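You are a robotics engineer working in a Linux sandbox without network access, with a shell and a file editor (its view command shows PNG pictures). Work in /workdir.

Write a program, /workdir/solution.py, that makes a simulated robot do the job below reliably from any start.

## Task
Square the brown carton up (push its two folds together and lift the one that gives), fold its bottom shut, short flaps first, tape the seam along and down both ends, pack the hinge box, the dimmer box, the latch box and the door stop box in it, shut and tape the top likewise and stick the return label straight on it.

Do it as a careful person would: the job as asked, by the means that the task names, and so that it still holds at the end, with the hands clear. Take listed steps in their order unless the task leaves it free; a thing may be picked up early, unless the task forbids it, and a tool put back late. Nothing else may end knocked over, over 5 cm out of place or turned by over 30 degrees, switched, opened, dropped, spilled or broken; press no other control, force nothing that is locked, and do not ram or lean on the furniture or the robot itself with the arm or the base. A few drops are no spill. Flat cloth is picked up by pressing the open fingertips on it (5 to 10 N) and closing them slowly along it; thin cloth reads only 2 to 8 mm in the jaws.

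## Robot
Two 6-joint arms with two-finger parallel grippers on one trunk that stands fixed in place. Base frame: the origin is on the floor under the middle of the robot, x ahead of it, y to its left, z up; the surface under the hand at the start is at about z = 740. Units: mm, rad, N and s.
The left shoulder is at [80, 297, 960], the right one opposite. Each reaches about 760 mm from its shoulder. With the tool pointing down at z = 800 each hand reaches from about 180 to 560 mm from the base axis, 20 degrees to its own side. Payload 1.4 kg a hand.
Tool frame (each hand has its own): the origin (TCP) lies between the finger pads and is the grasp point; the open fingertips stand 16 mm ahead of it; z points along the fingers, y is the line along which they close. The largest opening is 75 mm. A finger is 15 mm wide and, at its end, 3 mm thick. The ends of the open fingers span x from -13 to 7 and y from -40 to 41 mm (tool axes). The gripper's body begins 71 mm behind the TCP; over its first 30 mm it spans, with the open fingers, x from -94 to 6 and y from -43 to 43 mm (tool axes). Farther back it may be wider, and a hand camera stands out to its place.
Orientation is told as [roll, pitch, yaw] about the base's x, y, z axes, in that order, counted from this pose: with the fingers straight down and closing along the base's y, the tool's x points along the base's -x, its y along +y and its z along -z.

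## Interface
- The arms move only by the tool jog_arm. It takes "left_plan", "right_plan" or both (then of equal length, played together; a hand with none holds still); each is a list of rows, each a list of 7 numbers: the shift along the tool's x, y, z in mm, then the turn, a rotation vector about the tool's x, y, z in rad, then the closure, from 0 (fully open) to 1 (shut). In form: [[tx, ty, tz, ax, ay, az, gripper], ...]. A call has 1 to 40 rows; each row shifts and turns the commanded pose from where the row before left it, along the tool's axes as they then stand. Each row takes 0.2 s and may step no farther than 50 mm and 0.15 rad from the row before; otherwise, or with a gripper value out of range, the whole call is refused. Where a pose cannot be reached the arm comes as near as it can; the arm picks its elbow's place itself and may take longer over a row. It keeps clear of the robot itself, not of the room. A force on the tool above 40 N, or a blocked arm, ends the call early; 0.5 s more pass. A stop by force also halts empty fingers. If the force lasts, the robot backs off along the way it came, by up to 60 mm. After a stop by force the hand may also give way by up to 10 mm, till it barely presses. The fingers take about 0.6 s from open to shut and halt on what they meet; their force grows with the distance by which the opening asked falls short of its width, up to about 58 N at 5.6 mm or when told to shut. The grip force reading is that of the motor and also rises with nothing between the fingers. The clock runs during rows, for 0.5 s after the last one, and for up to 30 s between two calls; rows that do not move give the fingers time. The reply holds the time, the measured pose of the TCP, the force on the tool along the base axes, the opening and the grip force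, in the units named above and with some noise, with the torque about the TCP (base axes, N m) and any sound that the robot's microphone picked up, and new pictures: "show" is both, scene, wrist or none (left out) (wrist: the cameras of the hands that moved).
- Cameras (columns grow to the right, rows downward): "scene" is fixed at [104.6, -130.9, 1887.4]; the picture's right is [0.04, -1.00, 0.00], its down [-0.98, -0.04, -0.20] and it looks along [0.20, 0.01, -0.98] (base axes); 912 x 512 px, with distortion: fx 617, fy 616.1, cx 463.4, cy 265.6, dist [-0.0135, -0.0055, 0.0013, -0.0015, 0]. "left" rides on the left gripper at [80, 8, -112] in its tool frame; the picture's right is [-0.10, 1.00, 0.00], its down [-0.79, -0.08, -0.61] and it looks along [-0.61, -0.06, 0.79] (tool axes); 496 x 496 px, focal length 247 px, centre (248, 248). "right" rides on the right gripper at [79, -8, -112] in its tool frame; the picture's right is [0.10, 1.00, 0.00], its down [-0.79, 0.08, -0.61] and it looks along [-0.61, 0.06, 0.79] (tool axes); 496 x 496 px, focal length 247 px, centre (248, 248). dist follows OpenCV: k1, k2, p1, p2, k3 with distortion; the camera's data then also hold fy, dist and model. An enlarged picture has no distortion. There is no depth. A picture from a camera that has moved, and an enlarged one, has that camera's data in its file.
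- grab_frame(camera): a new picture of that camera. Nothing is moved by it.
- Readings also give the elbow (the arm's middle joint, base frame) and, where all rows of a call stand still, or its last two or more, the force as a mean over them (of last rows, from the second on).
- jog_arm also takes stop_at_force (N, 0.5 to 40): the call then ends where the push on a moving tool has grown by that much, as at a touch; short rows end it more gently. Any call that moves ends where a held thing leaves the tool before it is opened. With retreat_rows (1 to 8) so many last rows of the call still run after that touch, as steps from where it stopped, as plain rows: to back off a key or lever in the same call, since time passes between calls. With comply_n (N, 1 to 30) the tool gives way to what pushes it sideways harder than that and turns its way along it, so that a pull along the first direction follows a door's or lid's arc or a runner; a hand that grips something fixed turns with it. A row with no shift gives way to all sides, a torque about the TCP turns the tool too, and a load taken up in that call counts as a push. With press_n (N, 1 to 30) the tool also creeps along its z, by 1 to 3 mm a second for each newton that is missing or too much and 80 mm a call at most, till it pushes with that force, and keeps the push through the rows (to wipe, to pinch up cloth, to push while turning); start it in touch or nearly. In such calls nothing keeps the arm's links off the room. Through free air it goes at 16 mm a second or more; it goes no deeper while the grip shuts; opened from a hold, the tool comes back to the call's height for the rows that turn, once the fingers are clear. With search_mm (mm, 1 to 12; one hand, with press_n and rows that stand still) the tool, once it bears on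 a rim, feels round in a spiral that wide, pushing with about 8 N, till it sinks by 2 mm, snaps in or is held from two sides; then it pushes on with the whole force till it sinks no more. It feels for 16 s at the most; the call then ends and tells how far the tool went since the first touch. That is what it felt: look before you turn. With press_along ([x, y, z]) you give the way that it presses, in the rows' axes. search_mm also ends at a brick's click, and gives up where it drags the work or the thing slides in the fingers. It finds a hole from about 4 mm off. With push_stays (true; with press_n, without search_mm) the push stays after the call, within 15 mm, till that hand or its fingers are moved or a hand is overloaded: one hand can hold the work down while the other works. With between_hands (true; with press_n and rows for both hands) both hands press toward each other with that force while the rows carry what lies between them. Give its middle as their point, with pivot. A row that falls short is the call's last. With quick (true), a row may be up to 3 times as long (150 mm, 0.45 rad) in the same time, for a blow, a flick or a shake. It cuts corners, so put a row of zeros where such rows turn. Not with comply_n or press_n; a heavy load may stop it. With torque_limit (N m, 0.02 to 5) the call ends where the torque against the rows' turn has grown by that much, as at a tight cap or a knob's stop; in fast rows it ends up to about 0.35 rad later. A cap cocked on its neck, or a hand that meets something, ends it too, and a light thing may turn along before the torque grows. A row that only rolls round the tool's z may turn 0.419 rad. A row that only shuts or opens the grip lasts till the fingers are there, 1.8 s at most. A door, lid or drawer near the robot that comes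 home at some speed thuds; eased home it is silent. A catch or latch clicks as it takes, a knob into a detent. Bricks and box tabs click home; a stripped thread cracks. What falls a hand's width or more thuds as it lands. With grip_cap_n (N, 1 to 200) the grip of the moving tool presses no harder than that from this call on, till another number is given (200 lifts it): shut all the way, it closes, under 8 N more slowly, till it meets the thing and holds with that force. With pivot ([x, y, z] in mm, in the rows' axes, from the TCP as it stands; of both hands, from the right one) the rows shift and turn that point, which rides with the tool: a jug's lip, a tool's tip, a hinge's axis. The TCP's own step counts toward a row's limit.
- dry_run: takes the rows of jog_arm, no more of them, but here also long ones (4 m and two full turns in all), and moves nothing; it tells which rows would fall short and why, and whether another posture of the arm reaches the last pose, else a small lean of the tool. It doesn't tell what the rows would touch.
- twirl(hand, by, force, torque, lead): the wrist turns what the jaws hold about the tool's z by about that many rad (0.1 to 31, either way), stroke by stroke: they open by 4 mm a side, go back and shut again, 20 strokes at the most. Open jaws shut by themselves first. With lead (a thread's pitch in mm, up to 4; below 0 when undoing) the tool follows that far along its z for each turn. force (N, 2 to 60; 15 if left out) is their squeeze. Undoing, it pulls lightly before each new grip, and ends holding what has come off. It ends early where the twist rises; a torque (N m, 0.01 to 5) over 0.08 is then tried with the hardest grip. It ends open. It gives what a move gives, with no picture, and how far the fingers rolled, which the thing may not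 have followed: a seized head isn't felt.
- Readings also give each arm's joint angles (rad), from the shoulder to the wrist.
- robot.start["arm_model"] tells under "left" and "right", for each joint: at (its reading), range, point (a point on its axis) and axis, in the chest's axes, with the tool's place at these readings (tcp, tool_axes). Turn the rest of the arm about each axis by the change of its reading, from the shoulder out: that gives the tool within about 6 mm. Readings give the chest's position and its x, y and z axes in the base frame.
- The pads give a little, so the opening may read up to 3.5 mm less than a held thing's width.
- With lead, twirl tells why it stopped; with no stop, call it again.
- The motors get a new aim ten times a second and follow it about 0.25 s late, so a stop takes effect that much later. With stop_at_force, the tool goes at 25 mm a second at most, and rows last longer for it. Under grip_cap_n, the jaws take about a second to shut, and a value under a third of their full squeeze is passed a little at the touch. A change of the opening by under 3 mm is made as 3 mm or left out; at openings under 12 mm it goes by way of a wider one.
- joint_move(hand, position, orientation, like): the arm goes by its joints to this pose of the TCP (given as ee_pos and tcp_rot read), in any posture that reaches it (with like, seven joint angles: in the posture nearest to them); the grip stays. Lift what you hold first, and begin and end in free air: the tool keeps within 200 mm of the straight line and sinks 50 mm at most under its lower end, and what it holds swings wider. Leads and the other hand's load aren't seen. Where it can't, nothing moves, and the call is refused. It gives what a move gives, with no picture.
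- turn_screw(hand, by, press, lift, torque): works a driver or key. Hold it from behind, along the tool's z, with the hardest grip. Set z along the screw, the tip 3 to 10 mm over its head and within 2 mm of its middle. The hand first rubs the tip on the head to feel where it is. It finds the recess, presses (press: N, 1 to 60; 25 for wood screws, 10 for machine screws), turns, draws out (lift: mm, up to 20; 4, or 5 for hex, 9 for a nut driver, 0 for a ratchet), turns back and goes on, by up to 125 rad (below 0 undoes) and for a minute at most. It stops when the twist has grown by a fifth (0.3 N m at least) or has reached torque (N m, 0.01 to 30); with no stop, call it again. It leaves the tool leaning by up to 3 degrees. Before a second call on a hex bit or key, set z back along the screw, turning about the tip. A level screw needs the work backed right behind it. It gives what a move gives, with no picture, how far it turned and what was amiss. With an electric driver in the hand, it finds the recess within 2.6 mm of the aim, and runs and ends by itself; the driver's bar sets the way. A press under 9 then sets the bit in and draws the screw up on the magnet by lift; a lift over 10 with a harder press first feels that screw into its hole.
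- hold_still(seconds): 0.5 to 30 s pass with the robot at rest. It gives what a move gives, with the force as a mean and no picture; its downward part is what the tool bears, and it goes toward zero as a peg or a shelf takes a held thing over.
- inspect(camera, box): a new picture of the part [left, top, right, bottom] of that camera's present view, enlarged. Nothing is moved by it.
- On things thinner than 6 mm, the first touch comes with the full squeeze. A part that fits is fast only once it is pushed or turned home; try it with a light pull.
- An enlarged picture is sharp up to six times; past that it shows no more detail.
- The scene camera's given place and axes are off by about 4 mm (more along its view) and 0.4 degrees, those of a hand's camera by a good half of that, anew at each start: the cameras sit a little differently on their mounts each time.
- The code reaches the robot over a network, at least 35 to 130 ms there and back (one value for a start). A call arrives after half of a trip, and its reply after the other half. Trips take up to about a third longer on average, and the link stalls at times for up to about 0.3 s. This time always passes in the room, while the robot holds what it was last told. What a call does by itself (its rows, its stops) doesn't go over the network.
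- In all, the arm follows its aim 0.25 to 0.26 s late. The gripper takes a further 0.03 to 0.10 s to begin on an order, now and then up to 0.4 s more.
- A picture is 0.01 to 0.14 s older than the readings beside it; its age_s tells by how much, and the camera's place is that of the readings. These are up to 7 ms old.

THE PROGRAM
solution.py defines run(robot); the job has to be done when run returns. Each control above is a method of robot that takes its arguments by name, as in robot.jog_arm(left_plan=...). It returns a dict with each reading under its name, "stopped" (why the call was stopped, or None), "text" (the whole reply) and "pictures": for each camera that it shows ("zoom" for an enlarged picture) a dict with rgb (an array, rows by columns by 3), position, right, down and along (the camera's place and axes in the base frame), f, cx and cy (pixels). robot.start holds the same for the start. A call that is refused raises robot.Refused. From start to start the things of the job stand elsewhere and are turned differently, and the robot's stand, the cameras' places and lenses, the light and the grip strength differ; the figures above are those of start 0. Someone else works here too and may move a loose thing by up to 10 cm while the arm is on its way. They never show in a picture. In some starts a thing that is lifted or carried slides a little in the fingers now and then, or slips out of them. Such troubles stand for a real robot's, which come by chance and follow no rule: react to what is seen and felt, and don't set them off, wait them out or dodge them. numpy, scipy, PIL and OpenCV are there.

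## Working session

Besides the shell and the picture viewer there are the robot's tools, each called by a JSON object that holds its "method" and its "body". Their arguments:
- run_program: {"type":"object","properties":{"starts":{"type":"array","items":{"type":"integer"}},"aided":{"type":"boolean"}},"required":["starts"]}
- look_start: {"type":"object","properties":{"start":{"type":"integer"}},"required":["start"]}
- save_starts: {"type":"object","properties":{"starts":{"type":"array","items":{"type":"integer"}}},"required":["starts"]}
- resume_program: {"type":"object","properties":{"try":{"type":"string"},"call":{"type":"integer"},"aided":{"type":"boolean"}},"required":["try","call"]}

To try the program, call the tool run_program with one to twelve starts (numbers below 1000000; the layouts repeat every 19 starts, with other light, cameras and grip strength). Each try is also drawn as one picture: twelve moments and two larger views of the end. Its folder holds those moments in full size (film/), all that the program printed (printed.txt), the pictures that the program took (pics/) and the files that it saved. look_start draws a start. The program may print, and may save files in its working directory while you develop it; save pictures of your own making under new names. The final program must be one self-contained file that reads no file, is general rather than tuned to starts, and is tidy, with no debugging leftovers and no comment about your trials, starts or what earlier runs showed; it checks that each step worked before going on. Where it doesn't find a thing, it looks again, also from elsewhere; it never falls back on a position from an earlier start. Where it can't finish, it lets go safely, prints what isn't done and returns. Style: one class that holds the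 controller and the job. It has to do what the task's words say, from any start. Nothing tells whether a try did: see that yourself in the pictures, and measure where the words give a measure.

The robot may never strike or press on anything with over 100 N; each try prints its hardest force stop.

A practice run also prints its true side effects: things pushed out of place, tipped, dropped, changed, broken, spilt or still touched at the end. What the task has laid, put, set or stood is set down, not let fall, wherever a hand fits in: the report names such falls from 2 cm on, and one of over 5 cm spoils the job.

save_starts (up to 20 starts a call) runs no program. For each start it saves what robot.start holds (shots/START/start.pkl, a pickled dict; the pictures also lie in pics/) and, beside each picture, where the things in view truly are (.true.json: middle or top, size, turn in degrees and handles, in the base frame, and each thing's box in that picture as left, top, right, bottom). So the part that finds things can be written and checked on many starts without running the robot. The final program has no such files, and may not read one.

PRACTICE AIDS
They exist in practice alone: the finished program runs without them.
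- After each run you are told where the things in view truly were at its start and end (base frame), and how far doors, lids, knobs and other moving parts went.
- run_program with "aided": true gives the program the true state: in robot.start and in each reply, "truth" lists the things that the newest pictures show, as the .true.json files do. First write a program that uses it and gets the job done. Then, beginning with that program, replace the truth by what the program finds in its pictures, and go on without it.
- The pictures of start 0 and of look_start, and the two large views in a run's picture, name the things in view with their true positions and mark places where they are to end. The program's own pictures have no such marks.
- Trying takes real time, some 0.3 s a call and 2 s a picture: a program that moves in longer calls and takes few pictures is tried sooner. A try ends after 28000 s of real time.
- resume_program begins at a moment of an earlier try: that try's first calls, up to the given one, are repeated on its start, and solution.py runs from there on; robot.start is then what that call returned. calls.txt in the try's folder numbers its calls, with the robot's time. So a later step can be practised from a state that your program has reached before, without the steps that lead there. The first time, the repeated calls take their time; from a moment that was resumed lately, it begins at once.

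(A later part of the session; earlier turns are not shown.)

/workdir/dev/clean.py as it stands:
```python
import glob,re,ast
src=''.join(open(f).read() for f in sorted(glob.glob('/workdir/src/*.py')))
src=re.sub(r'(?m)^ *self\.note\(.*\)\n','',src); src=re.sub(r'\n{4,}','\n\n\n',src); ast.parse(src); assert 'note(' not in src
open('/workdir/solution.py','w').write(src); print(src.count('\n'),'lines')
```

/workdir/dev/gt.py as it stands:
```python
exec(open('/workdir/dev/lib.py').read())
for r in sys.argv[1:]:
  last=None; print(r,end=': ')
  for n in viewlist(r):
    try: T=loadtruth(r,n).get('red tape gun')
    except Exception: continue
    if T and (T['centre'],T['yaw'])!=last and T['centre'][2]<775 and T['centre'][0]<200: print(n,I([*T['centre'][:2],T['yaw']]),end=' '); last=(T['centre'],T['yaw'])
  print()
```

{"method": "run_program", "body": {"starts": [1025,1044], "aided": true}}

```text
start 1025: the program ran to its end; ended at 1420 s after 984 calls; force stops 0; side effects: none; picture: runs/113_start1025/film.png
truly, at the start (base frame, mm): brown carton middle [276.0, -171.0, 742.0], turned -133.0 degrees; hinge box middle [347.0, 65.0, 754.0], turned -134.0 degrees; brown carton inside top [243.0, -140.0, 828.0], turned -133.0 degrees; dimmer box middle [461.0, -278.0, 759.0], turned -146.0 degrees; latch box middle [417.0, 6.0, 756.0], turned -101.0 degrees; door stop box middle [578.0, -145.0, 757.0], turned 43.0 degrees; return label middle [-12.0, -621.0, 815.0], turned -133.0 degrees; brown carton back top flap middle [228.0, -359.0, 752.0], turned to 0.0 degrees (shut 90.0, open 0.0); brown carton front top flap middle [344.0, -235.0, 742.0], turned to 0.0 degrees (shut 90.0, open 0.0); brown carton left top flap middle [365.0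, -207.0, 749.0], turned to 0.0 degrees (shut 90.0, open 0.0); brown carton back wall middle [159.0, -295.0, 752.0], turned to 178.0 degrees (shut 90.0, open 0.0); brown carton left wall middle [300.0, -145.0, 749.0], turned to 2.0 degrees (shut 90.0, open 0.0); leaflet middle [475.0, -476.0, 873.0], turned -133.0 degrees; brown carton back bottom flap middle [91.0, -230.0, 752.0], turned to 0.0 degrees (shut 90.0, open 0.0); brown carton front bottom flap middle [208.0, -107.0, 742.0], turned to 0.0 degrees (shut 90.0, open 0.0); brown carton left bottom flap middle [235.0, -84.0, 749.0], turned to 0.0 degrees (shut 90.0, open 0.0)
truly, at the end (base frame, mm): brown carton middle [435.0, 78.0, 792.0], turned 7.0 degrees; dimmer box middle [384.0, 21.0, 766.0], turned 6.0 degrees; return label middle [460.0, -49.0, 845.0], turned -82.0 degrees; brown carton back top flap middle [454.0, -51.0, 843.0], turned to 90.2 degrees (shut 90.0, open 0.0); brown carton left top flap middle [369.0, -17.0, 839.0], turned to 90.0 degrees (shut 90.0, open 0.0); brown carton back wall middle [459.0, -94.0, 792.0], turned to 90.9 degrees (shut 90.0, open 0.0); brown carton left wall middle [326.0, -23.0, 792.0], turned to 89.1 degrees (shut 90.0, open 0.0); leaflet middle [475.0, -476.0, 873.0], turned -133.0 degrees; brown carton front top flap middle [440.0, 36.0, 843.0], turned to 90.2 degrees (shut 90.0, open 0.0); brown carton right top flap middle [525.0, 2.0, 839.0], turned to 90.0 degrees (shut 90.0, open 0.0); brown carton right wall middle [568.0, 8.0, 792.0], turned to 89.1 degrees (shut 90.0, open 0.0)
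truly, parts that move: brown carton back top flap turns from 90 (shut) to 0 (open) degrees: 0 at the start, -16.6 to 90.3 on the way, 90.2 at the end; brown carton front top flap turns from 90 (shut) to 0 (open) degrees: 0 at the start, -17.6 to 90.3 on the way, 90.2 at the end; brown carton left top flap turns from 90 (shut) to 0 (open) degrees: 0 at the start, -0.4 to 127.9 on the way, 90 at the end; brown carton back wall turns from 90 (shut) to 0 (open) degrees: 178 at the start, 45 to 178 on the way, 90.9 at the end; brown carton left wall turns from 90 (shut) to 0 (open) degrees: 2 at the start, 2 to 135 on the way, 89.1 at the end; brown carton back bottom flap turns from 90 (shut) to 0 (open) degrees: 0 at the start, -16.8 to 90.3 on the way, 90 at the end; brown carton front bottom flap turns from 90 (shut) to 0 (open) degrees: 0 at the start, -23.2 to 90.3 on the way, 90 at the end; brown carton left bottom flap turns from 90 (shut) to 0 (open) degrees: 0 at the start, -0.4 to 140.7 on the way, 89.7 at the end
  search #112 latch box True sc92 (-34,-10,-2)
  door stop box moved 11.9 #116
  !! room right -0.6 call 129
  !! room right -1.1 call 134
  search #136 door stop box True sc92 (-32,-3,-3)
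!! grasp 4 0
  gun moved 8.6 #290
# left a short flap [14] -0 (0.0s)
  !! room left -0.0 call 321
  !! room left -1.5 call 322
  !! room left -1.5 call 323
  !! room left -0.4 call 324
  search #608 hinge box False sc29 
  hinge box moved 17.1 #611
  search #634 door stop box True sc90 (-31,-4,-2)
  search #665 latch box True sc79 (-31,-12,-3)
  latch box moved 64.9 #665
  search #671 latch box True sc93 (-30,-11,-3)
!! grasp 4 3
  search #955 label False sc0 
DONE label #984

start 1044: the program ran to its end; ended at 1376 s after 993 calls; force stops 0; side effects: none; picture: runs/113_start1044/film.png
truly, at the start (base frame, mm): hinge box middle [347.0, 65.0, 754.0], turned -134.0 degrees; brown carton inside top [243.0, -140.0, 828.0], turned -133.0 degrees; dimmer box middle [461.0, -278.0, 759.0], turned -146.0 degrees; latch box middle [417.0, 6.0, 756.0], turned -101.0 degrees; door stop box middle [578.0, -145.0, 757.0], turned 43.0 degrees; return label middle [-12.0, -621.0, 815.0], turned -133.0 degrees; brown carton left top flap middle [365.0, -207.0, 749.0], turned to 0.0 degrees (shut 90.0, open 0.0); brown carton front top flap middle [344.0, -235.0, 742.0], turned to 0.0 degrees (shut 90.0, open 0.0); leaflet middle [475.0, -476.0, 873.0], turned -133.0 degrees; brown carton back top flap middle [228.0, -359.0, 752.0], turned to 0.0 degrees (shut 90.0, open 0.0); brown carton left wall middle [300.0, -145.0, 749.0], turned to 2.0 degrees (shut 90.0, open 0.0); brown carton back wall middle [159.0, -295.0, 752.0], turned to 178.0 degrees (shut 90.0, open 0.0); brown carton left bottom flap middle [235.0, -84.0, 749.0], turned to 0.0 degrees (shut 90.0, open 0.0); brown carton front bottom flap middle [208.0, -107.0, 742.0], turned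 to 0.0 degrees (shut 90.0, open 0.0); brown carton back bottom flap middle [91.0, -230.0, 752.0], turned to 0.0 degrees (shut 90.0, open 0.0); red tape gun middle [21.0, -468.0, 769.0], turned -41.0 degrees
truly, at the end (base frame, mm): brown carton middle [433.0, 77.0, 792.0], turned 8.0 degrees; return label middle [460.0, -51.0, 845.0], turned -81.0 degrees; brown carton back top flap middle [452.0, -52.0, 843.0], turned to 90.2 degrees (shut 90.0, open 0.0); brown carton left top flap middle [368.0, -19.0, 839.0], turned to 90.0 degrees (shut 90.0, open 0.0); brown carton back wall middle [458.0, -95.0, 792.0], turned to 90.7 degrees (shut 90.0, open 0.0); brown carton front top flap middle [439.0, 35.0, 843.0], turned to 90.2 degrees (shut 90.0, open 0.0); brown carton left wall middle [325.0, -25.0, 792.0], turned to 89.3 degrees (shut 90.0, open 0.0); leaflet middle [475.0, -476.0, 873.0], turned -133.0 degrees; brown carton right top flap middle [524.0, 1.0, 839.0], turned to 90.0 degrees (shut 90.0, open 0.0); brown carton right wall middle [566.0, 7.0, 792.0], turned to 89.3 degrees (shut 90.0, open 0.0)
truly, parts that move: brown carton left top flap turns from 90 (shut) to 0 (open) degrees: 0 at the start, -0.5 to 127.9 on the way, 90 at the end; brown carton front top flap turns from 90 (shut) to 0 (open) degrees: 0 at the start, -15.9 to 90.3 on the way, 90.2 at the end; brown carton back top flap turns from 90 (shut) to 0 (open) degrees: 0 at the start, -16.4 to 90.3 on the way, 90.2 at the end; brown carton left wall turns from 90 (shut) to 0 (open) degrees: 2 at the start, 2 to 135 on the way, 89.3 at the end; brown carton back wall turns from 90 (shut) to 0 (open) degrees: 178 at the start, 45 to 178 on the way, 90.7 at the end; brown carton left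 bottom flap turns from 90 (shut) to 0 (open) degrees: 0 at the start, -0.1 to 141.4 on the way, 89.7 at the end; brown carton front bottom flap turns from 90 (shut) to 0 (open) degrees: 0 at the start, -23.4 to 90.3 on the way, 90 at the end; brown carton back bottom flap turns from 90 (shut) to 0 (open) degrees: 0 at the start, -16.9 to 90.3 on the way, 90 at the end
  search #89 hinge box True sc91 (-28,-6,-3)
  search #112 latch box True sc88 (-32,-11,-3)
  door stop box moved 9.3 #116
  search #139 door stop box True sc87 (-31,-5,-2)
  gun moved 8.3 #271
!! grasp 4 1
# left a short flap [14] -0 (0.0s)
  !! room left -0.3 call 326
  !! room left -1.7 call 327
  !! room left -1.7 call 328
  !! room left -0.6 call 329
  search #596 hinge box True sc85 (-28,-6,-3)
  search #620 hinge box False sc34 
  hinge box moved 28.5 #623
  search #646 latch box True sc80 (-32,-11,-3)
  search #677 door stop box True sc92 (-30,-4,-2)
  search #716 hinge box False sc32 
  hinge box moved 8.8 #719
!! grasp 4 3
  search #965 label False sc-45 
DONE label #993
```

```bash
cd /workdir && cp -r src dev/src_113 && python3 dev/gt.py 113_start1025 113_start1044; python3 dev/clean.py && wc -l solution.py && cp solution.py dev/cand_114.py
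```

```text
113_start1025: 3 (21,-468,-41) 264 (39,-522,-36) 912 (20,-506,-23) 
113_start1044: 3 (21,-468,-41) 269 (38,-521,-35) 923 (22,-507,-24) 
2436 lines
2436 solution.py
```

{"method": "run_program", "body": {"starts": [1010,1011,1012,1013,1014,1015,1016,1017,1018,1063]}}

```text
start 1010: the program ran to its end; ended at 1120 s after 832 calls; force stops 0; side effects: none; picture: runs/114_start1010/film.png
truly, at the start (base frame, mm): brown carton middle [454.0, 94.0, 742.0], turned -91.0 degrees; hinge box middle [422.0, 362.0, 754.0], turned 162.0 degrees; brown carton inside top [410.0, 95.0, 828.0], turned -91.0 degrees; dimmer box middle [612.0, 295.0, 759.0], turned -5.0 degrees; latch box middle [541.0, 393.0, 756.0], turned 92.0 degrees; door stop box middle [653.0, 150.0, 757.0], turned -8.0 degrees; return label middle [547.0, -432.0, 815.0], turned -91.0 degrees; brown carton back bottom flap middle [358.0, -74.0, 752.0], turned to 0.0 degrees (shut 90.0, open 0.0); brown carton back wall middle [452.0, -75.0, 752.0], turned to 178.0 degrees (shut 90.0, open 0.0); brown carton front bottom flap middle [360.0, 96.0, 742.0], turned to 0.0 degrees (shut 90.0, open 0.0); brown carton left bottom flap middle [365.0, 131.0, 749.0], turned to 0.0 degrees (shut 90.0, open 0.0); brown carton left wall middle [455.0, 130.0, 749.0], turned to 2.0 degrees (shut 90.0, open 0.0); brown carton back top flap middle [545.0, -77.0, 752.0], turned to 0.0 degrees (shut 90.0, open 0.0); red tape gun middle [467.0, -297.0, 769.0], turned 1.0 degrees; brown carton front top flap middle [548.0, 93.0, 742.0], turned to 0.0 degrees (shut 90.0, open 0.0); brown carton left top flap middle [545.0, 128.0, 749.0], turned to 0.0 degrees (shut 90.0, open 0.0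)
truly, at the end (base frame, mm): brown carton middle [451.0, 51.0, 792.0], turned 4.0 degrees; return label middle [462.0, -79.0, 845.0], turned -86.0 degrees; brown carton back top flap middle [463.0, -79.0, 843.0], turned to 90.2 degrees (shut 90.0, open 0.0); brown carton left top flap middle [380.0, -40.0, 839.0], turned to 89.9 degrees (shut 90.0, open 0.0); brown carton back wall middle [466.0, -122.0, 792.0], turned to 90.9 degrees (shut 90.0, open 0.0); red tape gun middle [476.0, -296.0, 769.0], turned 2.0 degrees; brown carton front top flap middle [454.0, 8.0, 843.0], turned to 90.2 degrees (shut 90.0, open 0.0); brown carton left wall middle [337.0, -44.0, 792.0], turned to 89.1 degrees (shut 90.0, open 0.0); brown carton right top flap middle [537.0, -31.0, 839.0], turned to 89.9 degrees (shut 90.0, open 0.0); brown carton left bottom flap middle [380.0, -40.0, 745.0], turned to 89.7 degrees (shut 90.0, open 0.0); label feeder middle [572.0, -432.0, 777.0], turned -91.0 degrees; brown carton right wall middle [580.0, -27.0, 792.0], turned to 89.1 degrees (shut 90.0, open 0.0)
truly, parts that move: brown carton back bottom flap turns from 90 (shut) to 0 (open) degrees: 0 at the start, -18.3 to 90.3 on the way, 90 at the end; brown carton back wall turns from 90 (shut) to 0 (open) degrees: 178 at the start, 45 to 178 on the way, 90.9 at the end; brown carton front bottom flap turns from 90 (shut) to 0 (open) degrees: 0 at the start, -23.6 to 90.3 on the way, 90 at the end; brown carton left bottom flap turns from 90 (shut) to 0 (open) degrees: 0 at the start, 0 to 141.6 on the way, 89.7 at the end; brown carton left wall turns from 90 (shut) to 0 (open) degrees: 2 at the start, 2 to 135 on the way, 89.1 at the end; brown carton back top flap turns from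 90 (shut) to 0 (open) degrees: 0 at the start, -16.9 to 90.3 on the way, 90.2 at the end; brown carton front top flap turns from 90 (shut) to 0 (open) degrees: 0 at the start, -12.8 to 90.3 on the way, 90.2 at the end; brown carton left top flap turns from 90 (shut) to 0 (open) degrees: 0 at the start, -0.7 to 126.5 on the way, 89.9 at the end
The carton is packed, taped and labelled.

start 1011: the program ran to its end; ended at 1115 s after 802 calls; force stops 0; side effects: none; picture: runs/114_start1011/film.png
truly, at the start (base frame, mm): brown carton middle [481.0, 206.0, 742.0], turned -85.0 degrees; hinge box middle [323.0, 444.0, 754.0], turned -68.0 degrees; brown carton inside top [437.0, 202.0, 828.0], turned -85.0 degrees; dimmer box middle [431.0, 485.0, 759.0], turned -105.0 degrees; latch box middle [632.0, 495.0, 756.0], turned 91.0 degrees; door stop box middle [661.0, 351.0, 757.0], turned -172.0 degrees; return label middle [631.0, -307.0, 815.0], turned -85.0 degrees; brown carton back bottom flap middle [404.0, 28.0, 752.0], turned to 0.0 degrees (shut 90.0, open 0.0); brown carton front bottom flap middle [388.0, 197.0, 742.0], turned to 0.0 degrees (shut 90.0, open 0.0); brown carton back wall middle [497.0, 37.0, 752.0], turned to 178.0 degrees (shut 90.0, open 0.0); brown carton left bottom flap middle [388.0, 232.0, 749.0], turned to 0.0 degrees (shut 90.0, open 0.0); brown carton left wall middle [478.0, 241.0, 749.0], turned to 2.0 degrees (shut 90.0, open 0.0); brown carton back top flap middle [591.0, 46.0, 752.0], turned to 0.0 degrees (shut 90.0, open 0.0); red tape gun middle [537.0, -182.0, 769.0], turned 7.0 degrees; brown carton left top flap middle [567.0, 249.0, 749.0], turned to 0.0 degrees (shut 90.0, open 0.0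); brown carton front top flap middle [574.0, 215.0, 742.0], turned to 0.0 degrees (shut 90.0, open 0.0)
truly, at the end (base frame, mm): brown carton middle [441.0, 67.0, 792.0], turned 7.0 degrees; return label middle [459.0, -64.0, 845.0], turned -82.0 degrees; brown carton back top flap middle [460.0, -63.0, 843.0], turned to 90.2 degrees (shut 90.0, open 0.0); brown carton left top flap middle [376.0, -29.0, 839.0], turned to 90.0 degrees (shut 90.0, open 0.0); brown carton back wall middle [466.0, -105.0, 792.0], turned to 90.8 degrees (shut 90.0, open 0.0); brown carton front top flap middle [447.0, 24.0, 843.0], turned to 90.2 degrees (shut 90.0, open 0.0); brown carton left wall middle [333.0, -35.0, 792.0], turned to 89.2 degrees (shut 90.0, open 0.0); red tape gun middle [542.0, -180.0, 769.0], turned 8.0 degrees; brown carton left bottom flap middle [376.0, -29.0, 745.0], turned to 89.7 degrees (shut 90.0, open 0.0); brown carton back bottom flap middle [460.0, -63.0, 742.0], turned to 90.0 degrees (shut 90.0, open 0.0); brown carton right wall middle [574.0, -4.0, 792.0], turned to 89.2 degrees (shut 90.0, open 0.0); label feeder middle [656.0, -305.0, 777.0], turned -85.0 degrees
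truly, parts that move: brown carton back bottom flap turns from 90 (shut) to 0 (open) degrees: 0 at the start, -18 to 90.3 on the way, 90 at the end; brown carton front bottom flap turns from 90 (shut) to 0 (open) degrees: 0 at the start, -24 to 90.3 on the way, 90 at the end; brown carton back wall turns from 90 (shut) to 0 (open) degrees: 178 at the start, 45 to 178 on the way, 90.8 at the end; brown carton left bottom flap turns from 90 (shut) to 0 (open) degrees: 0 at the start, 0 to 140.1 on the way, 89.7 at the end; brown carton left wall turns from 90 (shut) to 0 (open) degrees: 2 at the start, 2 to 135 on the way, 89.2 at the end; brown carton back top flap turns from 90 (shut) to 0 (open) degrees: 0 at the start, -23.9 to 90.3 on the way, 90.2 at the end; brown carton left top flap turns from 90 (shut) to 0 (open) degrees: 0 at the start, -1.1 to 131.4 on the way, 90 at the end; brown carton front top flap turns from 90 (shut) to 0 (open) degrees: 0 at the start, -12.2 to 90.3 on the way, 90.2 at the end
The carton is packed, taped and labelled.

start 1012: the program ran to its end; ended at 1132 s after 878 calls; force stops 0; side effects: none; picture: runs/114_start1012/film.png
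truly, at the start (base frame, mm): hinge box middle [397.0, 406.0, 754.0], turned 146.0 degrees; brown carton inside top [430.0, 221.0, 828.0], turned -101.0 degrees; dimmer box middle [590.0, 495.0, 759.0], turned -67.0 degrees; latch box middle [759.0, 445.0, 756.0], turned 168.0 degrees; door stop box middle [674.0, 348.0, 757.0], turned 130.0 degrees; return label middle [531.0, -358.0, 815.0], turned -101.0 degrees; brown carton back bottom flap middle [350.0, 64.0, 752.0], turned to 0.0 degrees (shut 90.0, open 0.0); brown carton left bottom flap middle [392.0, 264.0, 749.0], turned to 0.0 degrees (shut 90.0, open 0.0); brown carton back wall middle [442.0, 46.0, 752.0], turned to 178.0 degrees (shut 90.0, open 0.0); brown carton front bottom flap middle [382.0, 231.0, 742.0], turned to 0.0 degrees (shut 90.0, open 0.0); brown carton left wall middle [481.0, 247.0, 749.0], turned to 2.0 degrees (shut 90.0, open 0.0); brown carton back top flap middle [534.0, 28.0, 752.0], turned to 0.0 degrees (shut 90.0, open 0.0); brown carton left top flap middle [569.0, 230.0, 749.0], turned to 0.0 degrees (shut 90.0, open 0.0); brown carton front top flap middle [566.0, 195.0, 742.0], turned to 0.0 degrees (shut 90.0, open 0.0); red tape gun middle [512.0, -191.0, 769.0], turned -2.0 degrees
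truly, at the end (base frame, mm): brown carton middle [425.0, 75.0, 792.0], turned 6.0 degrees; return label middle [439.0, -57.0, 845.0], turned -83.0 degrees; brown carton back top flap middle [440.0, -54.0, 843.0], turned to 90.2 degrees (shut 90.0, open 0.0); brown carton front top flap middle [429.0, 32.0, 843.0], turned to 90.2 degrees (shut 90.0, open 0.0); brown carton back wall middle [444.0, -97.0, 792.0], turned to 90.8 degrees (shut 90.0, open 0.0); brown carton left top flap middle [356.0, -19.0, 839.0], turned to 89.9 degrees (shut 90.0, open 0.0); brown carton left wall middle [313.0, -23.0, 792.0], turned to 89.2 degrees (shut 90.0, open 0.0); red tape gun middle [516.0, -191.0, 769.0], turned -2.0 degrees; label feeder middle [556.0, -363.0, 777.0], turned -101.0 degrees; brown carton right top flap middle [513.0, -4.0, 839.0], turned to 89.9 degrees (shut 90.0, open 0.0); brown carton back bottom flap middle [440.0, -54.0, 742.0], turned to 90.0 degrees (shut 90.0, open 0.0); brown carton right wall middle [556.0, 1.0, 792.0], turned to 89.2 degrees (shut 90.0, open 0.0)
truly, parts that move: brown carton back bottom flap turns from 90 (shut) to 0 (open) degrees: 0 at the start, -17.6 to 90.3 on the way, 90 at the end; brown carton left bottom flap turns from 90 (shut) to 0 (open) degrees: 0 at the start, -0.1 to 139 on the way, 89.7 at the end; brown carton back wall turns from 90 (shut) to 0 (open) degrees: 178 at the start, 45 to 178 on the way, 90.8 at the end; brown carton front bottom flap turns from 90 (shut) to 0 (open) degrees: 0 at the start, -23.4 to 90.3 on the way, 90 at the end; brown carton left wall turns from 90 (shut) to 0 (open) degrees: 2 at the start, 2 to 135 on the way, 89.2 at the end; brown carton back top flap turns from 90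 (shut) to 0 (open) degrees: 0 at the start, -16.8 to 90.3 on the way, 90.2 at the end; brown carton left top flap turns from 90 (shut) to 0 (open) degrees: 0 at the start, -0.7 to 126.7 on the way, 89.9 at the end; brown carton front top flap turns from 90 (shut) to 0 (open) degrees: 0 at the start, -12.3 to 90.3 on the way, 90.2 at the end
The carton is packed, taped and labelled.

start 1013: the program ran to its end; ended at 1175 s after 873 calls; force stops 0; side effects: none; picture: runs/114_start1013/film.png
truly, at the start (base frame, mm): brown carton middle [405.0, 155.0, 742.0], turned -93.0 degrees; hinge box middle [349.0, 374.0, 754.0], turned -88.0 degrees; brown carton inside top [361.0, 157.0, 828.0], turned -93.0 degrees; dimmer box middle [531.0, 391.0, 759.0], turned 120.0 degrees; latch box middle [664.0, 255.0, 756.0], turned -96.0 degrees; door stop box middle [622.0, 99.0, 757.0], turned -71.0 degrees; return label middle [459.0, -424.0, 815.0], turned -70.0 degrees; label feeder middle [484.0, -415.0, 777.0], turned -70.0 degrees; brown carton left bottom flap middle [317.0, 194.0, 749.0], turned to 0.0 degrees (shut 90.0, open 0.0); red tape gun middle [459.0, -214.0, 769.0], turned -7.0 degrees; brown carton left wall middle [407.0, 190.0, 749.0], turned to 2.0 degrees (shut 90.0, open 0.0); brown carton front bottom flap middle [311.0, 159.0, 742.0], turned to 0.0 degrees (shut 90.0, open 0.0); brown carton left top flap middle [497.0, 186.0, 749.0], turned to 0.0 degrees (shut 90.0, open 0.0); brown carton front top flap middle [499.0, 151.0, 742.0], turned to 0.0 degrees (shut 90.0, open 0.0); brown carton right bottom flap middle [306.0, -46.0, 745.0], turned to -0.0 degrees (shut 90.0, open 0.0); brown carton right wall middle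 [396.0, -50.0, 745.0], turned to 2.0 degrees (shut 90.0, open 0.0)
truly, at the end (base frame, mm): brown carton middle [442.0, 71.0, 792.0], turned 8.0 degrees; return label middle [462.0, -59.0, 845.0], turned -82.0 degrees; brown carton back top flap middle [462.0, -58.0, 843.0], turned to 90.2 degrees (shut 90.0, open 0.0); brown carton left top flap middle [377.0, -25.0, 839.0], turned to 90.0 degrees (shut 90.0, open 0.0); red tape gun middle [468.0, -212.0, 769.0], turned -7.0 degrees; brown carton back wall middle [468.0, -100.0, 792.0], turned to 90.7 degrees (shut 90.0, open 0.0); brown carton front top flap middle [448.0, 29.0, 843.0], turned to 90.2 degrees (shut 90.0, open 0.0); brown carton left wall middle [334.0, -31.0, 792.0], turned to 89.3 degrees (shut 90.0, open 0.0); label feeder middle [483.0, -415.0, 777.0], turned -70.0 degrees; brown carton right top flap middle [533.0, -4.0, 839.0], turned to 90.0 degrees (shut 90.0, open 0.0); brown carton right wall middle [576.0, 2.0, 792.0], turned to 89.3 degrees (shut 90.0, open 0.0)
truly, parts that move: brown carton left bottom flap turns from 90 (shut) to 0 (open) degrees: 0 at the start, 0 to 139.6 on the way, 89.7 at the end; brown carton left wall turns from 90 (shut) to 0 (open) degrees: 2 at the start, 2 to 135 on the way, 89.3 at the end; brown carton front bottom flap turns from 90 (shut) to 0 (open) degrees: 0 at the start, -24 to 90.3 on the way, 90 at the end; brown carton left top flap turns from 90 (shut) to 0 (open) degrees: 0 at the start, -0.8 to 127.9 on the way, 90 at the end; brown carton front top flap turns from 90 (shut) to 0 (open) degrees: 0 at the start, -16.2 to 90.3 on the way, 90.2 at the end; brown carton right bottom flap turns from 90 (shut) to 0 (open) degrees: -0 at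 the start, -0.3 to 134.9 on the way, 89.7 at the end; brown carton right wall turns from 90 (shut) to 0 (open) degrees: 2 at the start, 2 to 135 on the way, 89.3 at the end; brown carton right top flap turns from 90 (shut) to 0 (open) degrees: -0 at the start, -1.8 to 131.4 on the way, 90 at the end
While shutting and taping, the carton was moved.
The carton is packed, taped and labelled.

start 1014: the program ran to its end; ended at 1081 s after 835 calls; force stops 0; side effects: none; picture: runs/114_start1014/film.png
truly, at the start (base frame, mm): brown carton middle [448.0, 107.0, 742.0], turned -96.0 degrees; hinge box middle [356.0, 306.0, 754.0], turned 56.0 degrees; brown carton inside top [404.0, 112.0, 828.0], turned -96.0 degrees; dimmer box middle [448.0, 328.0, 759.0], turned -98.0 degrees; latch box middle [352.0, 422.0, 756.0], turned 41.0 degrees; door stop box middle [656.0, 370.0, 757.0], turned 70.0 degrees; return label middle [494.0, -426.0, 815.0], turned -96.0 degrees; brown carton back bottom flap middle [337.0, -52.0, 752.0], turned to 0.0 degrees (shut 90.0, open 0.0); brown carton right bottom flap middle [338.0, -88.0, 745.0], turned to -0.0 degrees (shut 90.0, open 0.0); brown carton back wall middle [431.0, -62.0, 752.0], turned to 178.0 degrees (shut 90.0, open 0.0); brown carton front bottom flap middle [355.0, 117.0, 742.0], turned to 0.0 degrees (shut 90.0, open 0.0); brown carton right wall middle [427.0, -97.0, 745.0], turned to 2.0 degrees (shut 90.0, open 0.0); brown carton left bottom flap middle [363.0, 151.0, 749.0], turned to 0.0 degrees (shut 90.0, open 0.0); brown carton left wall middle [452.0, 142.0, 749.0], turned to 2.0 degrees (shut 90.0, open 0.0); brown carton back top flap middle [524.0, -72.0, 752.0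], turned to 0.0 degrees (shut 90.0, open 0.0); red tape gun middle [426.0, -284.0, 769.0], turned -4.0 degrees
truly, at the end (base frame, mm): brown carton middle [451.0, 50.0, 792.0], turned 4.0 degrees; door stop box middle [414.0, -86.0, 764.0], turned 2.0 degrees; return label middle [463.0, -82.0, 845.0], turned -86.0 degrees; brown carton left top flap middle [380.0, -42.0, 839.0], turned to 90.0 degrees (shut 90.0, open 0.0); brown carton back top flap middle [462.0, -80.0, 843.0], turned to 90.2 degrees (shut 90.0, open 0.0); brown carton left wall middle [337.0, -46.0, 792.0], turned to 89.2 degrees (shut 90.0, open 0.0); brown carton back wall middle [465.0, -124.0, 792.0], turned to 90.8 degrees (shut 90.0, open 0.0); brown carton front top flap middle [454.0, 6.0, 843.0], turned to 90.2 degrees (shut 90.0, open 0.0); red tape gun middle [434.0, -284.0, 769.0], turned -3.0 degrees; brown carton left bottom flap middle [380.0, -42.0, 745.0], turned to 89.7 degrees (shut 90.0, open 0.0); label feeder middle [520.0, -428.0, 777.0], turned -96.0 degrees
truly, parts that move: brown carton back bottom flap turns from 90 (shut) to 0 (open) degrees: 0 at the start, -17.6 to 90.3 on the way, 90 at the end; brown carton right bottom flap turns from 90 (shut) to 0 (open) degrees: -0 at the start, -0.8 to 134.9 on the way, 89.7 at the end; brown carton back wall turns from 90 (shut) to 0 (open) degrees: 178 at the start, 45 to 178 on the way, 90.8 at the end; brown carton front bottom flap turns from 90 (shut) to 0 (open) degrees: 0 at the start, -24.1 to 90.3 on the way, 90 at the end; brown carton right wall turns from 90 (shut) to 0 (open) degrees: 2 at the start, 2 to 135 on the way, 89.2 at the end; brown carton left bottom flap turns from 90 (shut) to 0 (open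) degrees: 0 at the start, -0.2 to 139.8 on the way, 89.7 at the end; brown carton left wall turns from 90 (shut) to 0 (open) degrees: 2 at the start, 2 to 135 on the way, 89.2 at the end; brown carton back top flap turns from 90 (shut) to 0 (open) degrees: 0 at the start, -17.4 to 90.3 on the way, 90.2 at the end
The carton is packed, taped and labelled.

start 1015: the program ran to its end; ended at 1061 s after 782 calls; force stops 0; side effects: none; picture: runs/114_start1015/film.png
truly, at the start (base frame, mm): brown carton middle [353.0, 120.0, 742.0], turned -89.0 degrees; hinge box middle [352.0, 436.0, 754.0], turned -103.0 degrees; brown carton inside top [308.0, 119.0, 828.0], turned -89.0 degrees; dimmer box middle [543.0, 418.0, 759.0], turned -9.0 degrees; latch box middle [405.0, 316.0, 756.0], turned 115.0 degrees; door stop box middle [550.0, 297.0, 757.0], turned -1.0 degrees; return label middle [464.0, -403.0, 815.0], turned -89.0 degrees; brown carton back bottom flap middle [262.0, -52.0, 752.0], turned to 0.0 degrees (shut 90.0, open 0.0); brown carton back wall middle [356.0, -50.0, 752.0], turned to 178.0 degrees (shut 90.0, open 0.0); brown carton front bottom flap middle [259.0, 118.0, 742.0], turned to 0.0 degrees (shut 90.0, open 0.0); brown carton left bottom flap middle [262.0, 153.0, 749.0], turned to 0.0 degrees (shut 90.0, open 0.0); brown carton left wall middle [352.0, 155.0, 749.0], turned to 2.0 degrees (shut 90.0, open 0.0); brown carton back top flap middle [450.0, -48.0, 752.0], turned to 0.0 degrees (shut 90.0, open 0.0); brown carton left top flap middle [442.0, 157.0, 749.0], turned to 0.0 degrees (shut 90.0, open 0.0); brown carton front top flap middle [447.0, 122.0, 742.0], turned to 0.0 degrees (shut 90.0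, open 0.0); red tape gun middle [379.0, -271.0, 769.0], turned 3.0 degrees
truly, at the end (base frame, mm): brown carton middle [439.0, 53.0, 792.0], turned 6.0 degrees; return label middle [451.0, -76.0, 845.0], turned -84.0 degrees; red tape gun middle [383.0, -272.0, 769.0], turned 3.0 degrees; brown carton back top flap middle [454.0, -77.0, 843.0], turned to 90.2 degrees (shut 90.0, open 0.0); brown carton left top flap middle [370.0, -41.0, 839.0], turned to 90.0 degrees (shut 90.0, open 0.0); brown carton back wall middle [458.0, -120.0, 792.0], turned to 90.8 degrees (shut 90.0, open 0.0); brown carton front top flap middle [443.0, 10.0, 843.0], turned to 90.2 degrees (shut 90.0, open 0.0); brown carton left wall middle [327.0, -46.0, 792.0], turned to 89.2 degrees (shut 90.0, open 0.0); label feeder middle [490.0, -403.0, 777.0], turned -89.0 degrees; brown carton right top flap middle [527.0, -26.0, 839.0], turned to 90.0 degrees (shut 90.0, open 0.0); brown carton left bottom flap middle [370.0, -41.0, 745.0], turned to 89.7 degrees (shut 90.0, open 0.0); brown carton right wall middle [570.0, -22.0, 792.0], turned to 89.2 degrees (shut 90.0, open 0.0)
truly, parts that move: brown carton back bottom flap turns from 90 (shut) to 0 (open) degrees: 0 at the start, -17.4 to 90.3 on the way, 90 at the end; brown carton back wall turns from 90 (shut) to 0 (open) degrees: 178 at the start, 45 to 178 on the way, 90.8 at the end; brown carton front bottom flap turns from 90 (shut) to 0 (open) degrees: 0 at the start, -23.3 to 90.3 on the way, 90 at the end; brown carton left bottom flap turns from 90 (shut) to 0 (open) degrees: 0 at the start, -0.3 to 140 on the way, 89.7 at the end; brown carton left wall turns from 90 (shut) to 0 (open) degrees: 2 at the start,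 2 to 135 on the way, 89.2 at the end; brown carton back top flap turns from 90 (shut) to 0 (open) degrees: 0 at the start, -15.6 to 90.3 on the way, 90.2 at the end; brown carton left top flap turns from 90 (shut) to 0 (open) degrees: 0 at the start, -0.8 to 127.6 on the way, 90 at the end; brown carton front top flap turns from 90 (shut) to 0 (open) degrees: 0 at the start, -17.5 to 90.3 on the way, 90.2 at the end
The carton is packed, taped and labelled.

start 1016: the program ran to its end; ended at 1115 s after 813 calls; force stops 0; side effects: none; picture: runs/114_start1016/film.png
truly, at the start (base frame, mm): brown carton middle [420.0, 145.0, 742.0], turned -73.0 degrees; hinge box middle [354.0, 449.0, 754.0], turned -154.0 degrees; brown carton inside top [378.0, 132.0, 828.0], turned -73.0 degrees; dimmer box middle [634.0, 457.0, 759.0], turned -34.0 degrees; latch box middle [480.0, 369.0, 756.0], turned -67.0 degrees; door stop box middle [673.0, 332.0, 757.0], turned -54.0 degrees; brown carton back bottom flap middle [380.0, -45.0, 752.0], turned to 0.0 degrees (shut 90.0, open 0.0); brown carton front bottom flap middle [330.0, 118.0, 742.0], turned to 0.0 degrees (shut 90.0, open 0.0); brown carton left bottom flap middle [324.0, 152.0, 749.0], turned to 0.0 degrees (shut 90.0, open 0.0); brown carton back wall middle [469.0, -18.0, 752.0], turned to 178.0 degrees (shut 90.0, open 0.0); brown carton left wall middle [410.0, 178.0, 749.0], turned to 2.0 degrees (shut 90.0, open 0.0); brown carton back top flap middle [559.0, 9.0, 752.0], turned to 0.0 degrees (shut 90.0, open 0.0); brown carton front top flap middle [510.0, 172.0, 742.0], turned to 0.0 degrees (shut 90.0, open 0.0); red tape gun middle [508.0, -219.0, 769.0], turned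 3.0 degrees; brown carton left top flap middle [496.0, 204.0, 749.0], turned to 0.0 degrees (shut 90.0, open 0.0)
truly, at the end (base frame, mm): brown carton middle [460.0, 65.0, 792.0], turned 5.0 degrees; dimmer box middle [411.0, 9.0, 766.0], turned -176.0 degrees; return label middle [476.0, -63.0, 845.0], turned -83.0 degrees; brown carton back top flap middle [474.0, -64.0, 843.0], turned to 90.2 degrees (shut 90.0, open 0.0); brown carton left top flap middle [391.0, -28.0, 839.0], turned to 89.9 degrees (shut 90.0, open 0.0); brown carton back wall middle [478.0, -107.0, 792.0], turned to 90.9 degrees (shut 90.0, open 0.0); red tape gun middle [514.0, -217.0, 769.0], turned 3.0 degrees; brown carton left wall middle [348.0, -32.0, 792.0], turned to 89.1 degrees (shut 90.0, open 0.0); label feeder middle [547.0, -391.0, 777.0], turned -73.0 degrees; brown carton front top flap middle [464.0, 22.0, 843.0], turned to 90.2 degrees (shut 90.0, open 0.0); brown carton right top flap middle [547.0, -14.0, 839.0], turned to 89.9 degrees (shut 90.0, open 0.0); brown carton back bottom flap middle [474.0, -64.0, 742.0], turned to 90.0 degrees (shut 90.0, open 0.0); brown carton right wall middle [590.0, -10.0, 792.0], turned to 89.1 degrees (shut 90.0, open 0.0)
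truly, parts that move: brown carton back bottom flap turns from 90 (shut) to 0 (open) degrees: 0 at the start, -17.5 to 90.3 on the way, 90 at the end; brown carton front bottom flap turns from 90 (shut) to 0 (open) degrees: 0 at the start, -23.6 to 90.3 on the way, 90 at the end; brown carton left bottom flap turns from 90 (shut) to 0 (open) degrees: 0 at the start, -0.7 to 136.7 on the way, 89.7 at the end; brown carton back wall turns from 90 (shut) to 0 (open) degrees: 178 at the start, 45 to 178 on the way, 90.9 at the end; brown carton left wall turns from 90 (shut) to 0 (open) degrees: 2 at the start, 2 to 135 on the way, 89.1 at the end; brown carton back top flap turns from 90 (shut) to 0 (open) degrees: 0 at the start, -17 to 90.3 on the way, 90.2 at the end; brown carton front top flap turns from 90 (shut) to 0 (open) degrees: 0 at the start, -16.3 to 90.3 on the way, 90.2 at the end; brown carton left top flap turns from 90 (shut) to 0 (open) degrees: 0 at the start, -1 to 125.5 on the way, 89.9 at the end
The carton is packed, taped and labelled.

start 1017: the program ran to its end; ended at 1034 s after 782 calls; force stops 0; side effects: none; picture: runs/114_start1017/film.png
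truly, at the start (base frame, mm): brown carton middle [394.0, 79.0, 742.0], turned -97.0 degrees; hinge box middle [274.0, 328.0, 754.0], turned -75.0 degrees; brown carton inside top [350.0, 84.0, 828.0], turned -97.0 degrees; dimmer box middle [655.0, 389.0, 759.0], turned 29.0 degrees; latch box middle [368.0, 403.0, 756.0], turned 176.0 degrees; door stop box middle [484.0, 336.0, 757.0], turned -56.0 degrees; return label middle [558.0, -428.0, 815.0], turned -101.0 degrees; brown carton left bottom flap middle [309.0, 124.0, 749.0], turned to 0.0 degrees (shut 90.0, open 0.0); brown carton left wall middle [399.0, 114.0, 749.0], turned to 2.0 degrees (shut 90.0, open 0.0); brown carton front bottom flap middle [301.0, 90.0, 742.0], turned to 0.0 degrees (shut 90.0, open 0.0); brown carton left top flap middle [488.0, 103.0, 749.0], turned to 0.0 degrees (shut 90.0, open 0.0); label feeder middle [583.0, -433.0, 777.0], turned -101.0 degrees; red tape gun middle [516.0, -232.0, 769.0], turned 5.0 degrees; brown carton right wall middle [371.0, -125.0, 745.0], turned to 2.0 degrees (shut 90.0, open 0.0); brown carton right bottom flap middle [281.0, -114.0, 745.0], turned to -0.0 degrees (shut 90.0, open 0.0); brown carton front top flap middle [488.0, 68.0, 742.0], turned to 0.0 degrees (shut 90.0, open 0.0)
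truly, at the end (base frame, mm): brown carton middle [437.0, 53.0, 792.0], turned 5.0 degrees; return label middle [451.0, -77.0, 845.0], turned -84.0 degrees; brown carton left top flap middle [367.0, -40.0, 839.0], turned to 90.0 degrees (shut 90.0, open 0.0); brown carton back top flap middle [450.0, -77.0, 843.0], turned to 90.2 degrees (shut 90.0, open 0.0); brown carton front top flap middle [441.0, 10.0, 843.0], turned to 90.2 degrees (shut 90.0, open 0.0); brown carton back wall middle [454.0, -120.0, 792.0], turned to 90.8 degrees (shut 90.0, open 0.0); brown carton left wall middle [324.0, -44.0, 792.0], turned to 89.2 degrees (shut 90.0, open 0.0); red tape gun middle [522.0, -231.0, 769.0], turned 6.0 degrees; brown carton left bottom flap middle [367.0, -40.0, 745.0], turned to 89.7 degrees (shut 90.0, open 0.0); brown carton back bottom flap middle [450.0, -77.0, 742.0], turned to 90.0 degrees (shut 90.0, open 0.0); brown carton right top flap middle [524.0, -27.0, 839.0], turned to 90.0 degrees (shut 90.0, open 0.0); label feeder middle [583.0, -433.0, 777.0], turned -101.0 degrees
truly, parts that move: brown carton left bottom flap turns from 90 (shut) to 0 (open) degrees: 0 at the start, 0 to 137.6 on the way, 89.7 at the end; brown carton left wall turns from 90 (shut) to 0 (open) degrees: 2 at the start, 2 to 135 on the way, 89.2 at the end; brown carton front bottom flap turns from 90 (shut) to 0 (open) degrees: 0 at the start, -24.1 to 90.3 on the way, 90 at the end; brown carton left top flap turns from 90 (shut) to 0 (open) degrees: 0 at the start, -0.5 to 127.8 on the way, 90 at the end; brown carton right wall turns from 90 (shut) to 0 (open) degrees: 2 at the start, 2 to 135 on the way, 89.2 at the end; brown carton right bottom flap turns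 from 90 (shut) to 0 (open) degrees: -0 at the start, -0.6 to 130.2 on the way, 89.7 at the end; brown carton front top flap turns from 90 (shut) to 0 (open) degrees: 0 at the start, -16.6 to 90.3 on the way, 90.2 at the end; brown carton right top flap turns from 90 (shut) to 0 (open) degrees: -0 at the start, -1.9 to 133.3 on the way, 90 at the end
The carton is packed, taped and labelled.

start 1018: the program ran to its end; ended at 1064 s after 827 calls; force stops 0; side effects: none; picture: runs/114_start1018/film.png
truly, at the start (base frame, mm): brown carton middle [355.0, 154.0, 742.0], turned -82.0 degrees; hinge box middle [268.0, 425.0, 754.0], turned -90.0 degrees; brown carton inside top [311.0, 148.0, 828.0], turned -82.0 degrees; dimmer box middle [368.0, 435.0, 759.0], turned 92.0 degrees; latch box middle [503.0, 336.0, 756.0], turned -148.0 degrees; door stop box middle [623.0, 446.0, 757.0], turned 55.0 degrees; return label middle [434.0, -428.0, 815.0], turned -110.0 degrees; brown carton back bottom flap middle [287.0, -27.0, 752.0], turned to 0.0 degrees (shut 90.0, open 0.0); brown carton front bottom flap middle [262.0, 141.0, 742.0], turned to 0.0 degrees (shut 90.0, open 0.0); brown carton back wall middle [380.0, -14.0, 752.0], turned to 178.0 degrees (shut 90.0, open 0.0); brown carton left wall middle [350.0, 189.0, 749.0], turned to 2.0 degrees (shut 90.0, open 0.0); brown carton left bottom flap middle [261.0, 176.0, 749.0], turned to 0.0 degrees (shut 90.0, open 0.0); brown carton left top flap middle [439.0, 202.0, 749.0], turned to 0.0 degrees (shut 90.0, open 0.0); brown carton front top flap middle [448.0, 168.0, 742.0], turned to 0.0 degrees (shut 90.0, open 0.0); brown carton back top flap middle [472.0, 0.0, 752.0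], turned to 0.0 degrees (shut 90.0, open 0.0); red tape gun middle [453.0, -259.0, 769.0], turned 9.0 degrees
truly, at the end (base frame, mm): brown carton middle [440.0, 52.0, 792.0], turned 5.0 degrees; return label middle [454.0, -79.0, 845.0], turned -84.0 degrees; brown carton back top flap middle [455.0, -78.0, 843.0], turned to 90.2 degrees (shut 90.0, open 0.0); brown carton left top flap middle [371.0, -42.0, 839.0], turned to 89.9 degrees (shut 90.0, open 0.0); red tape gun middle [462.0, -259.0, 769.0], turned 9.0 degrees; brown carton back wall middle [459.0, -121.0, 792.0], turned to 90.8 degrees (shut 90.0, open 0.0); brown carton front top flap middle [444.0, 9.0, 843.0], turned to 90.2 degrees (shut 90.0, open 0.0); brown carton left wall middle [328.0, -46.0, 792.0], turned to 89.2 degrees (shut 90.0, open 0.0); label feeder middle [458.0, -437.0, 777.0], turned -110.0 degrees; brown carton right top flap middle [528.0, -28.0, 839.0], turned to 90.0 degrees (shut 90.0, open 0.0); brown carton left bottom flap middle [371.0, -42.0, 745.0], turned to 89.7 degrees (shut 90.0, open 0.0); brown carton back bottom flap middle [455.0, -78.0, 742.0], turned to 90.0 degrees (shut 90.0, open 0.0); brown carton right wall middle [571.0, -23.0, 792.0], turned to 89.2 degrees (shut 90.0, open 0.0)
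truly, parts that move: brown carton back bottom flap turns from 90 (shut) to 0 (open) degrees: 0 at the start, -22 to 90.3 on the way, 90 at the end; brown carton front bottom flap turns from 90 (shut) to 0 (open) degrees: 0 at the start, -24 to 90.3 on the way, 90 at the end; brown carton back wall turns from 90 (shut) to 0 (open) degrees: 178 at the start, 45 to 178 on the way, 90.8 at the end; brown carton left wall turns from 90 (shut) to 0 (open) degrees: 2 at the start, 2 to 135 on the way, 89.2 at the end; brown carton left bottom flap turns from 90 (shut) to 0 (open) degrees: 0 at the start, 0 to 134.2 on the way, 89.7 at the end; brown carton left top flap turns from 90 (shut) to 0 (open) degrees: 0 at the start, -1.1 to 125.6 on the way, 89.9 at the end; brown carton front top flap turns from 90 (shut) to 0 (open) degrees: 0 at the start, -17.6 to 90.3 on the way, 90.2 at the end; brown carton back top flap turns from 90 (shut) to 0 (open) degrees: 0 at the start, -17.1 to 90.3 on the way, 90.2 at the end
While packing, the dimmer box slipped out.
The carton is packed, taped and labelled.

start 1063: the program ran to its end; ended at 1405 s after 1003 calls; force stops 0; side effects: none; picture: runs/114_start1063/film.png
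truly, at the start (base frame, mm): hinge box middle [347.0, 65.0, 754.0], turned -134.0 degrees; brown carton inside top [243.0, -140.0, 828.0], turned -133.0 degrees; dimmer box middle [461.0, -278.0, 759.0], turned -146.0 degrees; latch box middle [417.0, 6.0, 756.0], turned -101.0 degrees; door stop box middle [578.0, -145.0, 757.0], turned 43.0 degrees; return label middle [-12.0, -621.0, 815.0], turned -133.0 degrees; brown carton back top flap middle [228.0, -359.0, 752.0], turned to 0.0 degrees (shut 90.0, open 0.0); brown carton front top flap middle [344.0, -235.0, 742.0], turned to 0.0 degrees (shut 90.0, open 0.0); brown carton left top flap middle [365.0, -207.0, 749.0], turned to 0.0 degrees (shut 90.0, open 0.0); brown carton back wall middle [159.0, -295.0, 752.0], turned to 178.0 degrees (shut 90.0, open 0.0); brown carton left wall middle [300.0, -145.0, 749.0], turned to 2.0 degrees (shut 90.0, open 0.0); leaflet middle [475.0, -476.0, 873.0], turned -133.0 degrees; brown carton back bottom flap middle [91.0, -230.0, 752.0], turned to 0.0 degrees (shut 90.0, open 0.0); brown carton front bottom flap middle [208.0, -107.0, 742.0], turned to 0.0 degrees (shut 90.0, open 0.0); brown carton left bottom flap middle [235.0, -84.0, 749.0], turned to 0.0 degrees (shut 90.0, open 0.0); red tape gun middle [21.0, -468.0, 769.0], turned -41.0 degrees
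truly, at the end (base frame, mm): brown carton middle [434.0, 79.0, 792.0], turned 8.0 degrees; dimmer box middle [385.0, 21.0, 766.0], turned 7.0 degrees; return label middle [456.0, -49.0, 845.0], turned -82.0 degrees; brown carton back top flap middle [455.0, -50.0, 843.0], turned to 90.2 degrees (shut 90.0, open 0.0); brown carton left top flap middle [369.0, -18.0, 839.0], turned to 89.9 degrees (shut 90.0, open 0.0); brown carton back wall middle [461.0, -93.0, 792.0], turned to 90.8 degrees (shut 90.0, open 0.0); brown carton front top flap middle [440.0, 36.0, 843.0], turned to 90.2 degrees (shut 90.0, open 0.0); brown carton left wall middle [327.0, -24.0, 792.0], turned to 89.2 degrees (shut 90.0, open 0.0); leaflet middle [475.0, -476.0, 873.0], turned -133.0 degrees; brown carton right top flap middle [525.0, 4.0, 839.0], turned to 89.9 degrees (shut 90.0, open 0.0); brown carton right wall middle [568.0, 10.0, 792.0], turned to 89.2 degrees (shut 90.0, open 0.0)
truly, parts that move: brown carton back top flap turns from 90 (shut) to 0 (open) degrees: 0 at the start, -17.2 to 90.3 on the way, 90.2 at the end; brown carton front top flap turns from 90 (shut) to 0 (open) degrees: 0 at the start, -17.7 to 90.3 on the way, 90.2 at the end; brown carton left top flap turns from 90 (shut) to 0 (open) degrees: 0 at the start, -0.1 to 127.9 on the way, 89.9 at the end; brown carton back wall turns from 90 (shut) to 0 (open) degrees: 178 at the start, 45 to 178 on the way, 90.8 at the end; brown carton left wall turns from 90 (shut) to 0 (open) degrees: 2 at the start, 2 to 135 on the way, 89.2 at the end; brown carton back bottom flap turns from 90 (shut) to 0 (open) degrees: 0 at the start, -20.6 to 90.3 on the way, 90 at the end; brown carton front bottom flap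 turns from 90 (shut) to 0 (open) degrees: 0 at the start, -22.9 to 90.3 on the way, 90 at the end; brown carton left bottom flap turns from 90 (shut) to 0 (open) degrees: 0 at the start, 0 to 140.1 on the way, 89.7 at the end
While shutting and taping, the carton was moved.
While shutting and taping, the carton was moved.
The carton is packed, taped and labelled.
```

```bash
cd /workdir && cp solution.py dev/banked_114.py && ls runs/114_start1010 runs/114_start1010/film && cat runs/114_start1010/printed.txt
```

```text
runs/114_start1010:
calls.txt
film
film.png
pics
printed.txt
solution.py

runs/114_start1010/film:
00_0s.png
01_63s.png
02_100s.png
03_146s.png
04_206s.png
05_288s.png
06_357s.png
07_497s.png
08_688s.png
09_851s.png
10_996s.png
11_1120s.png
The carton is packed, taped and labelled.
```

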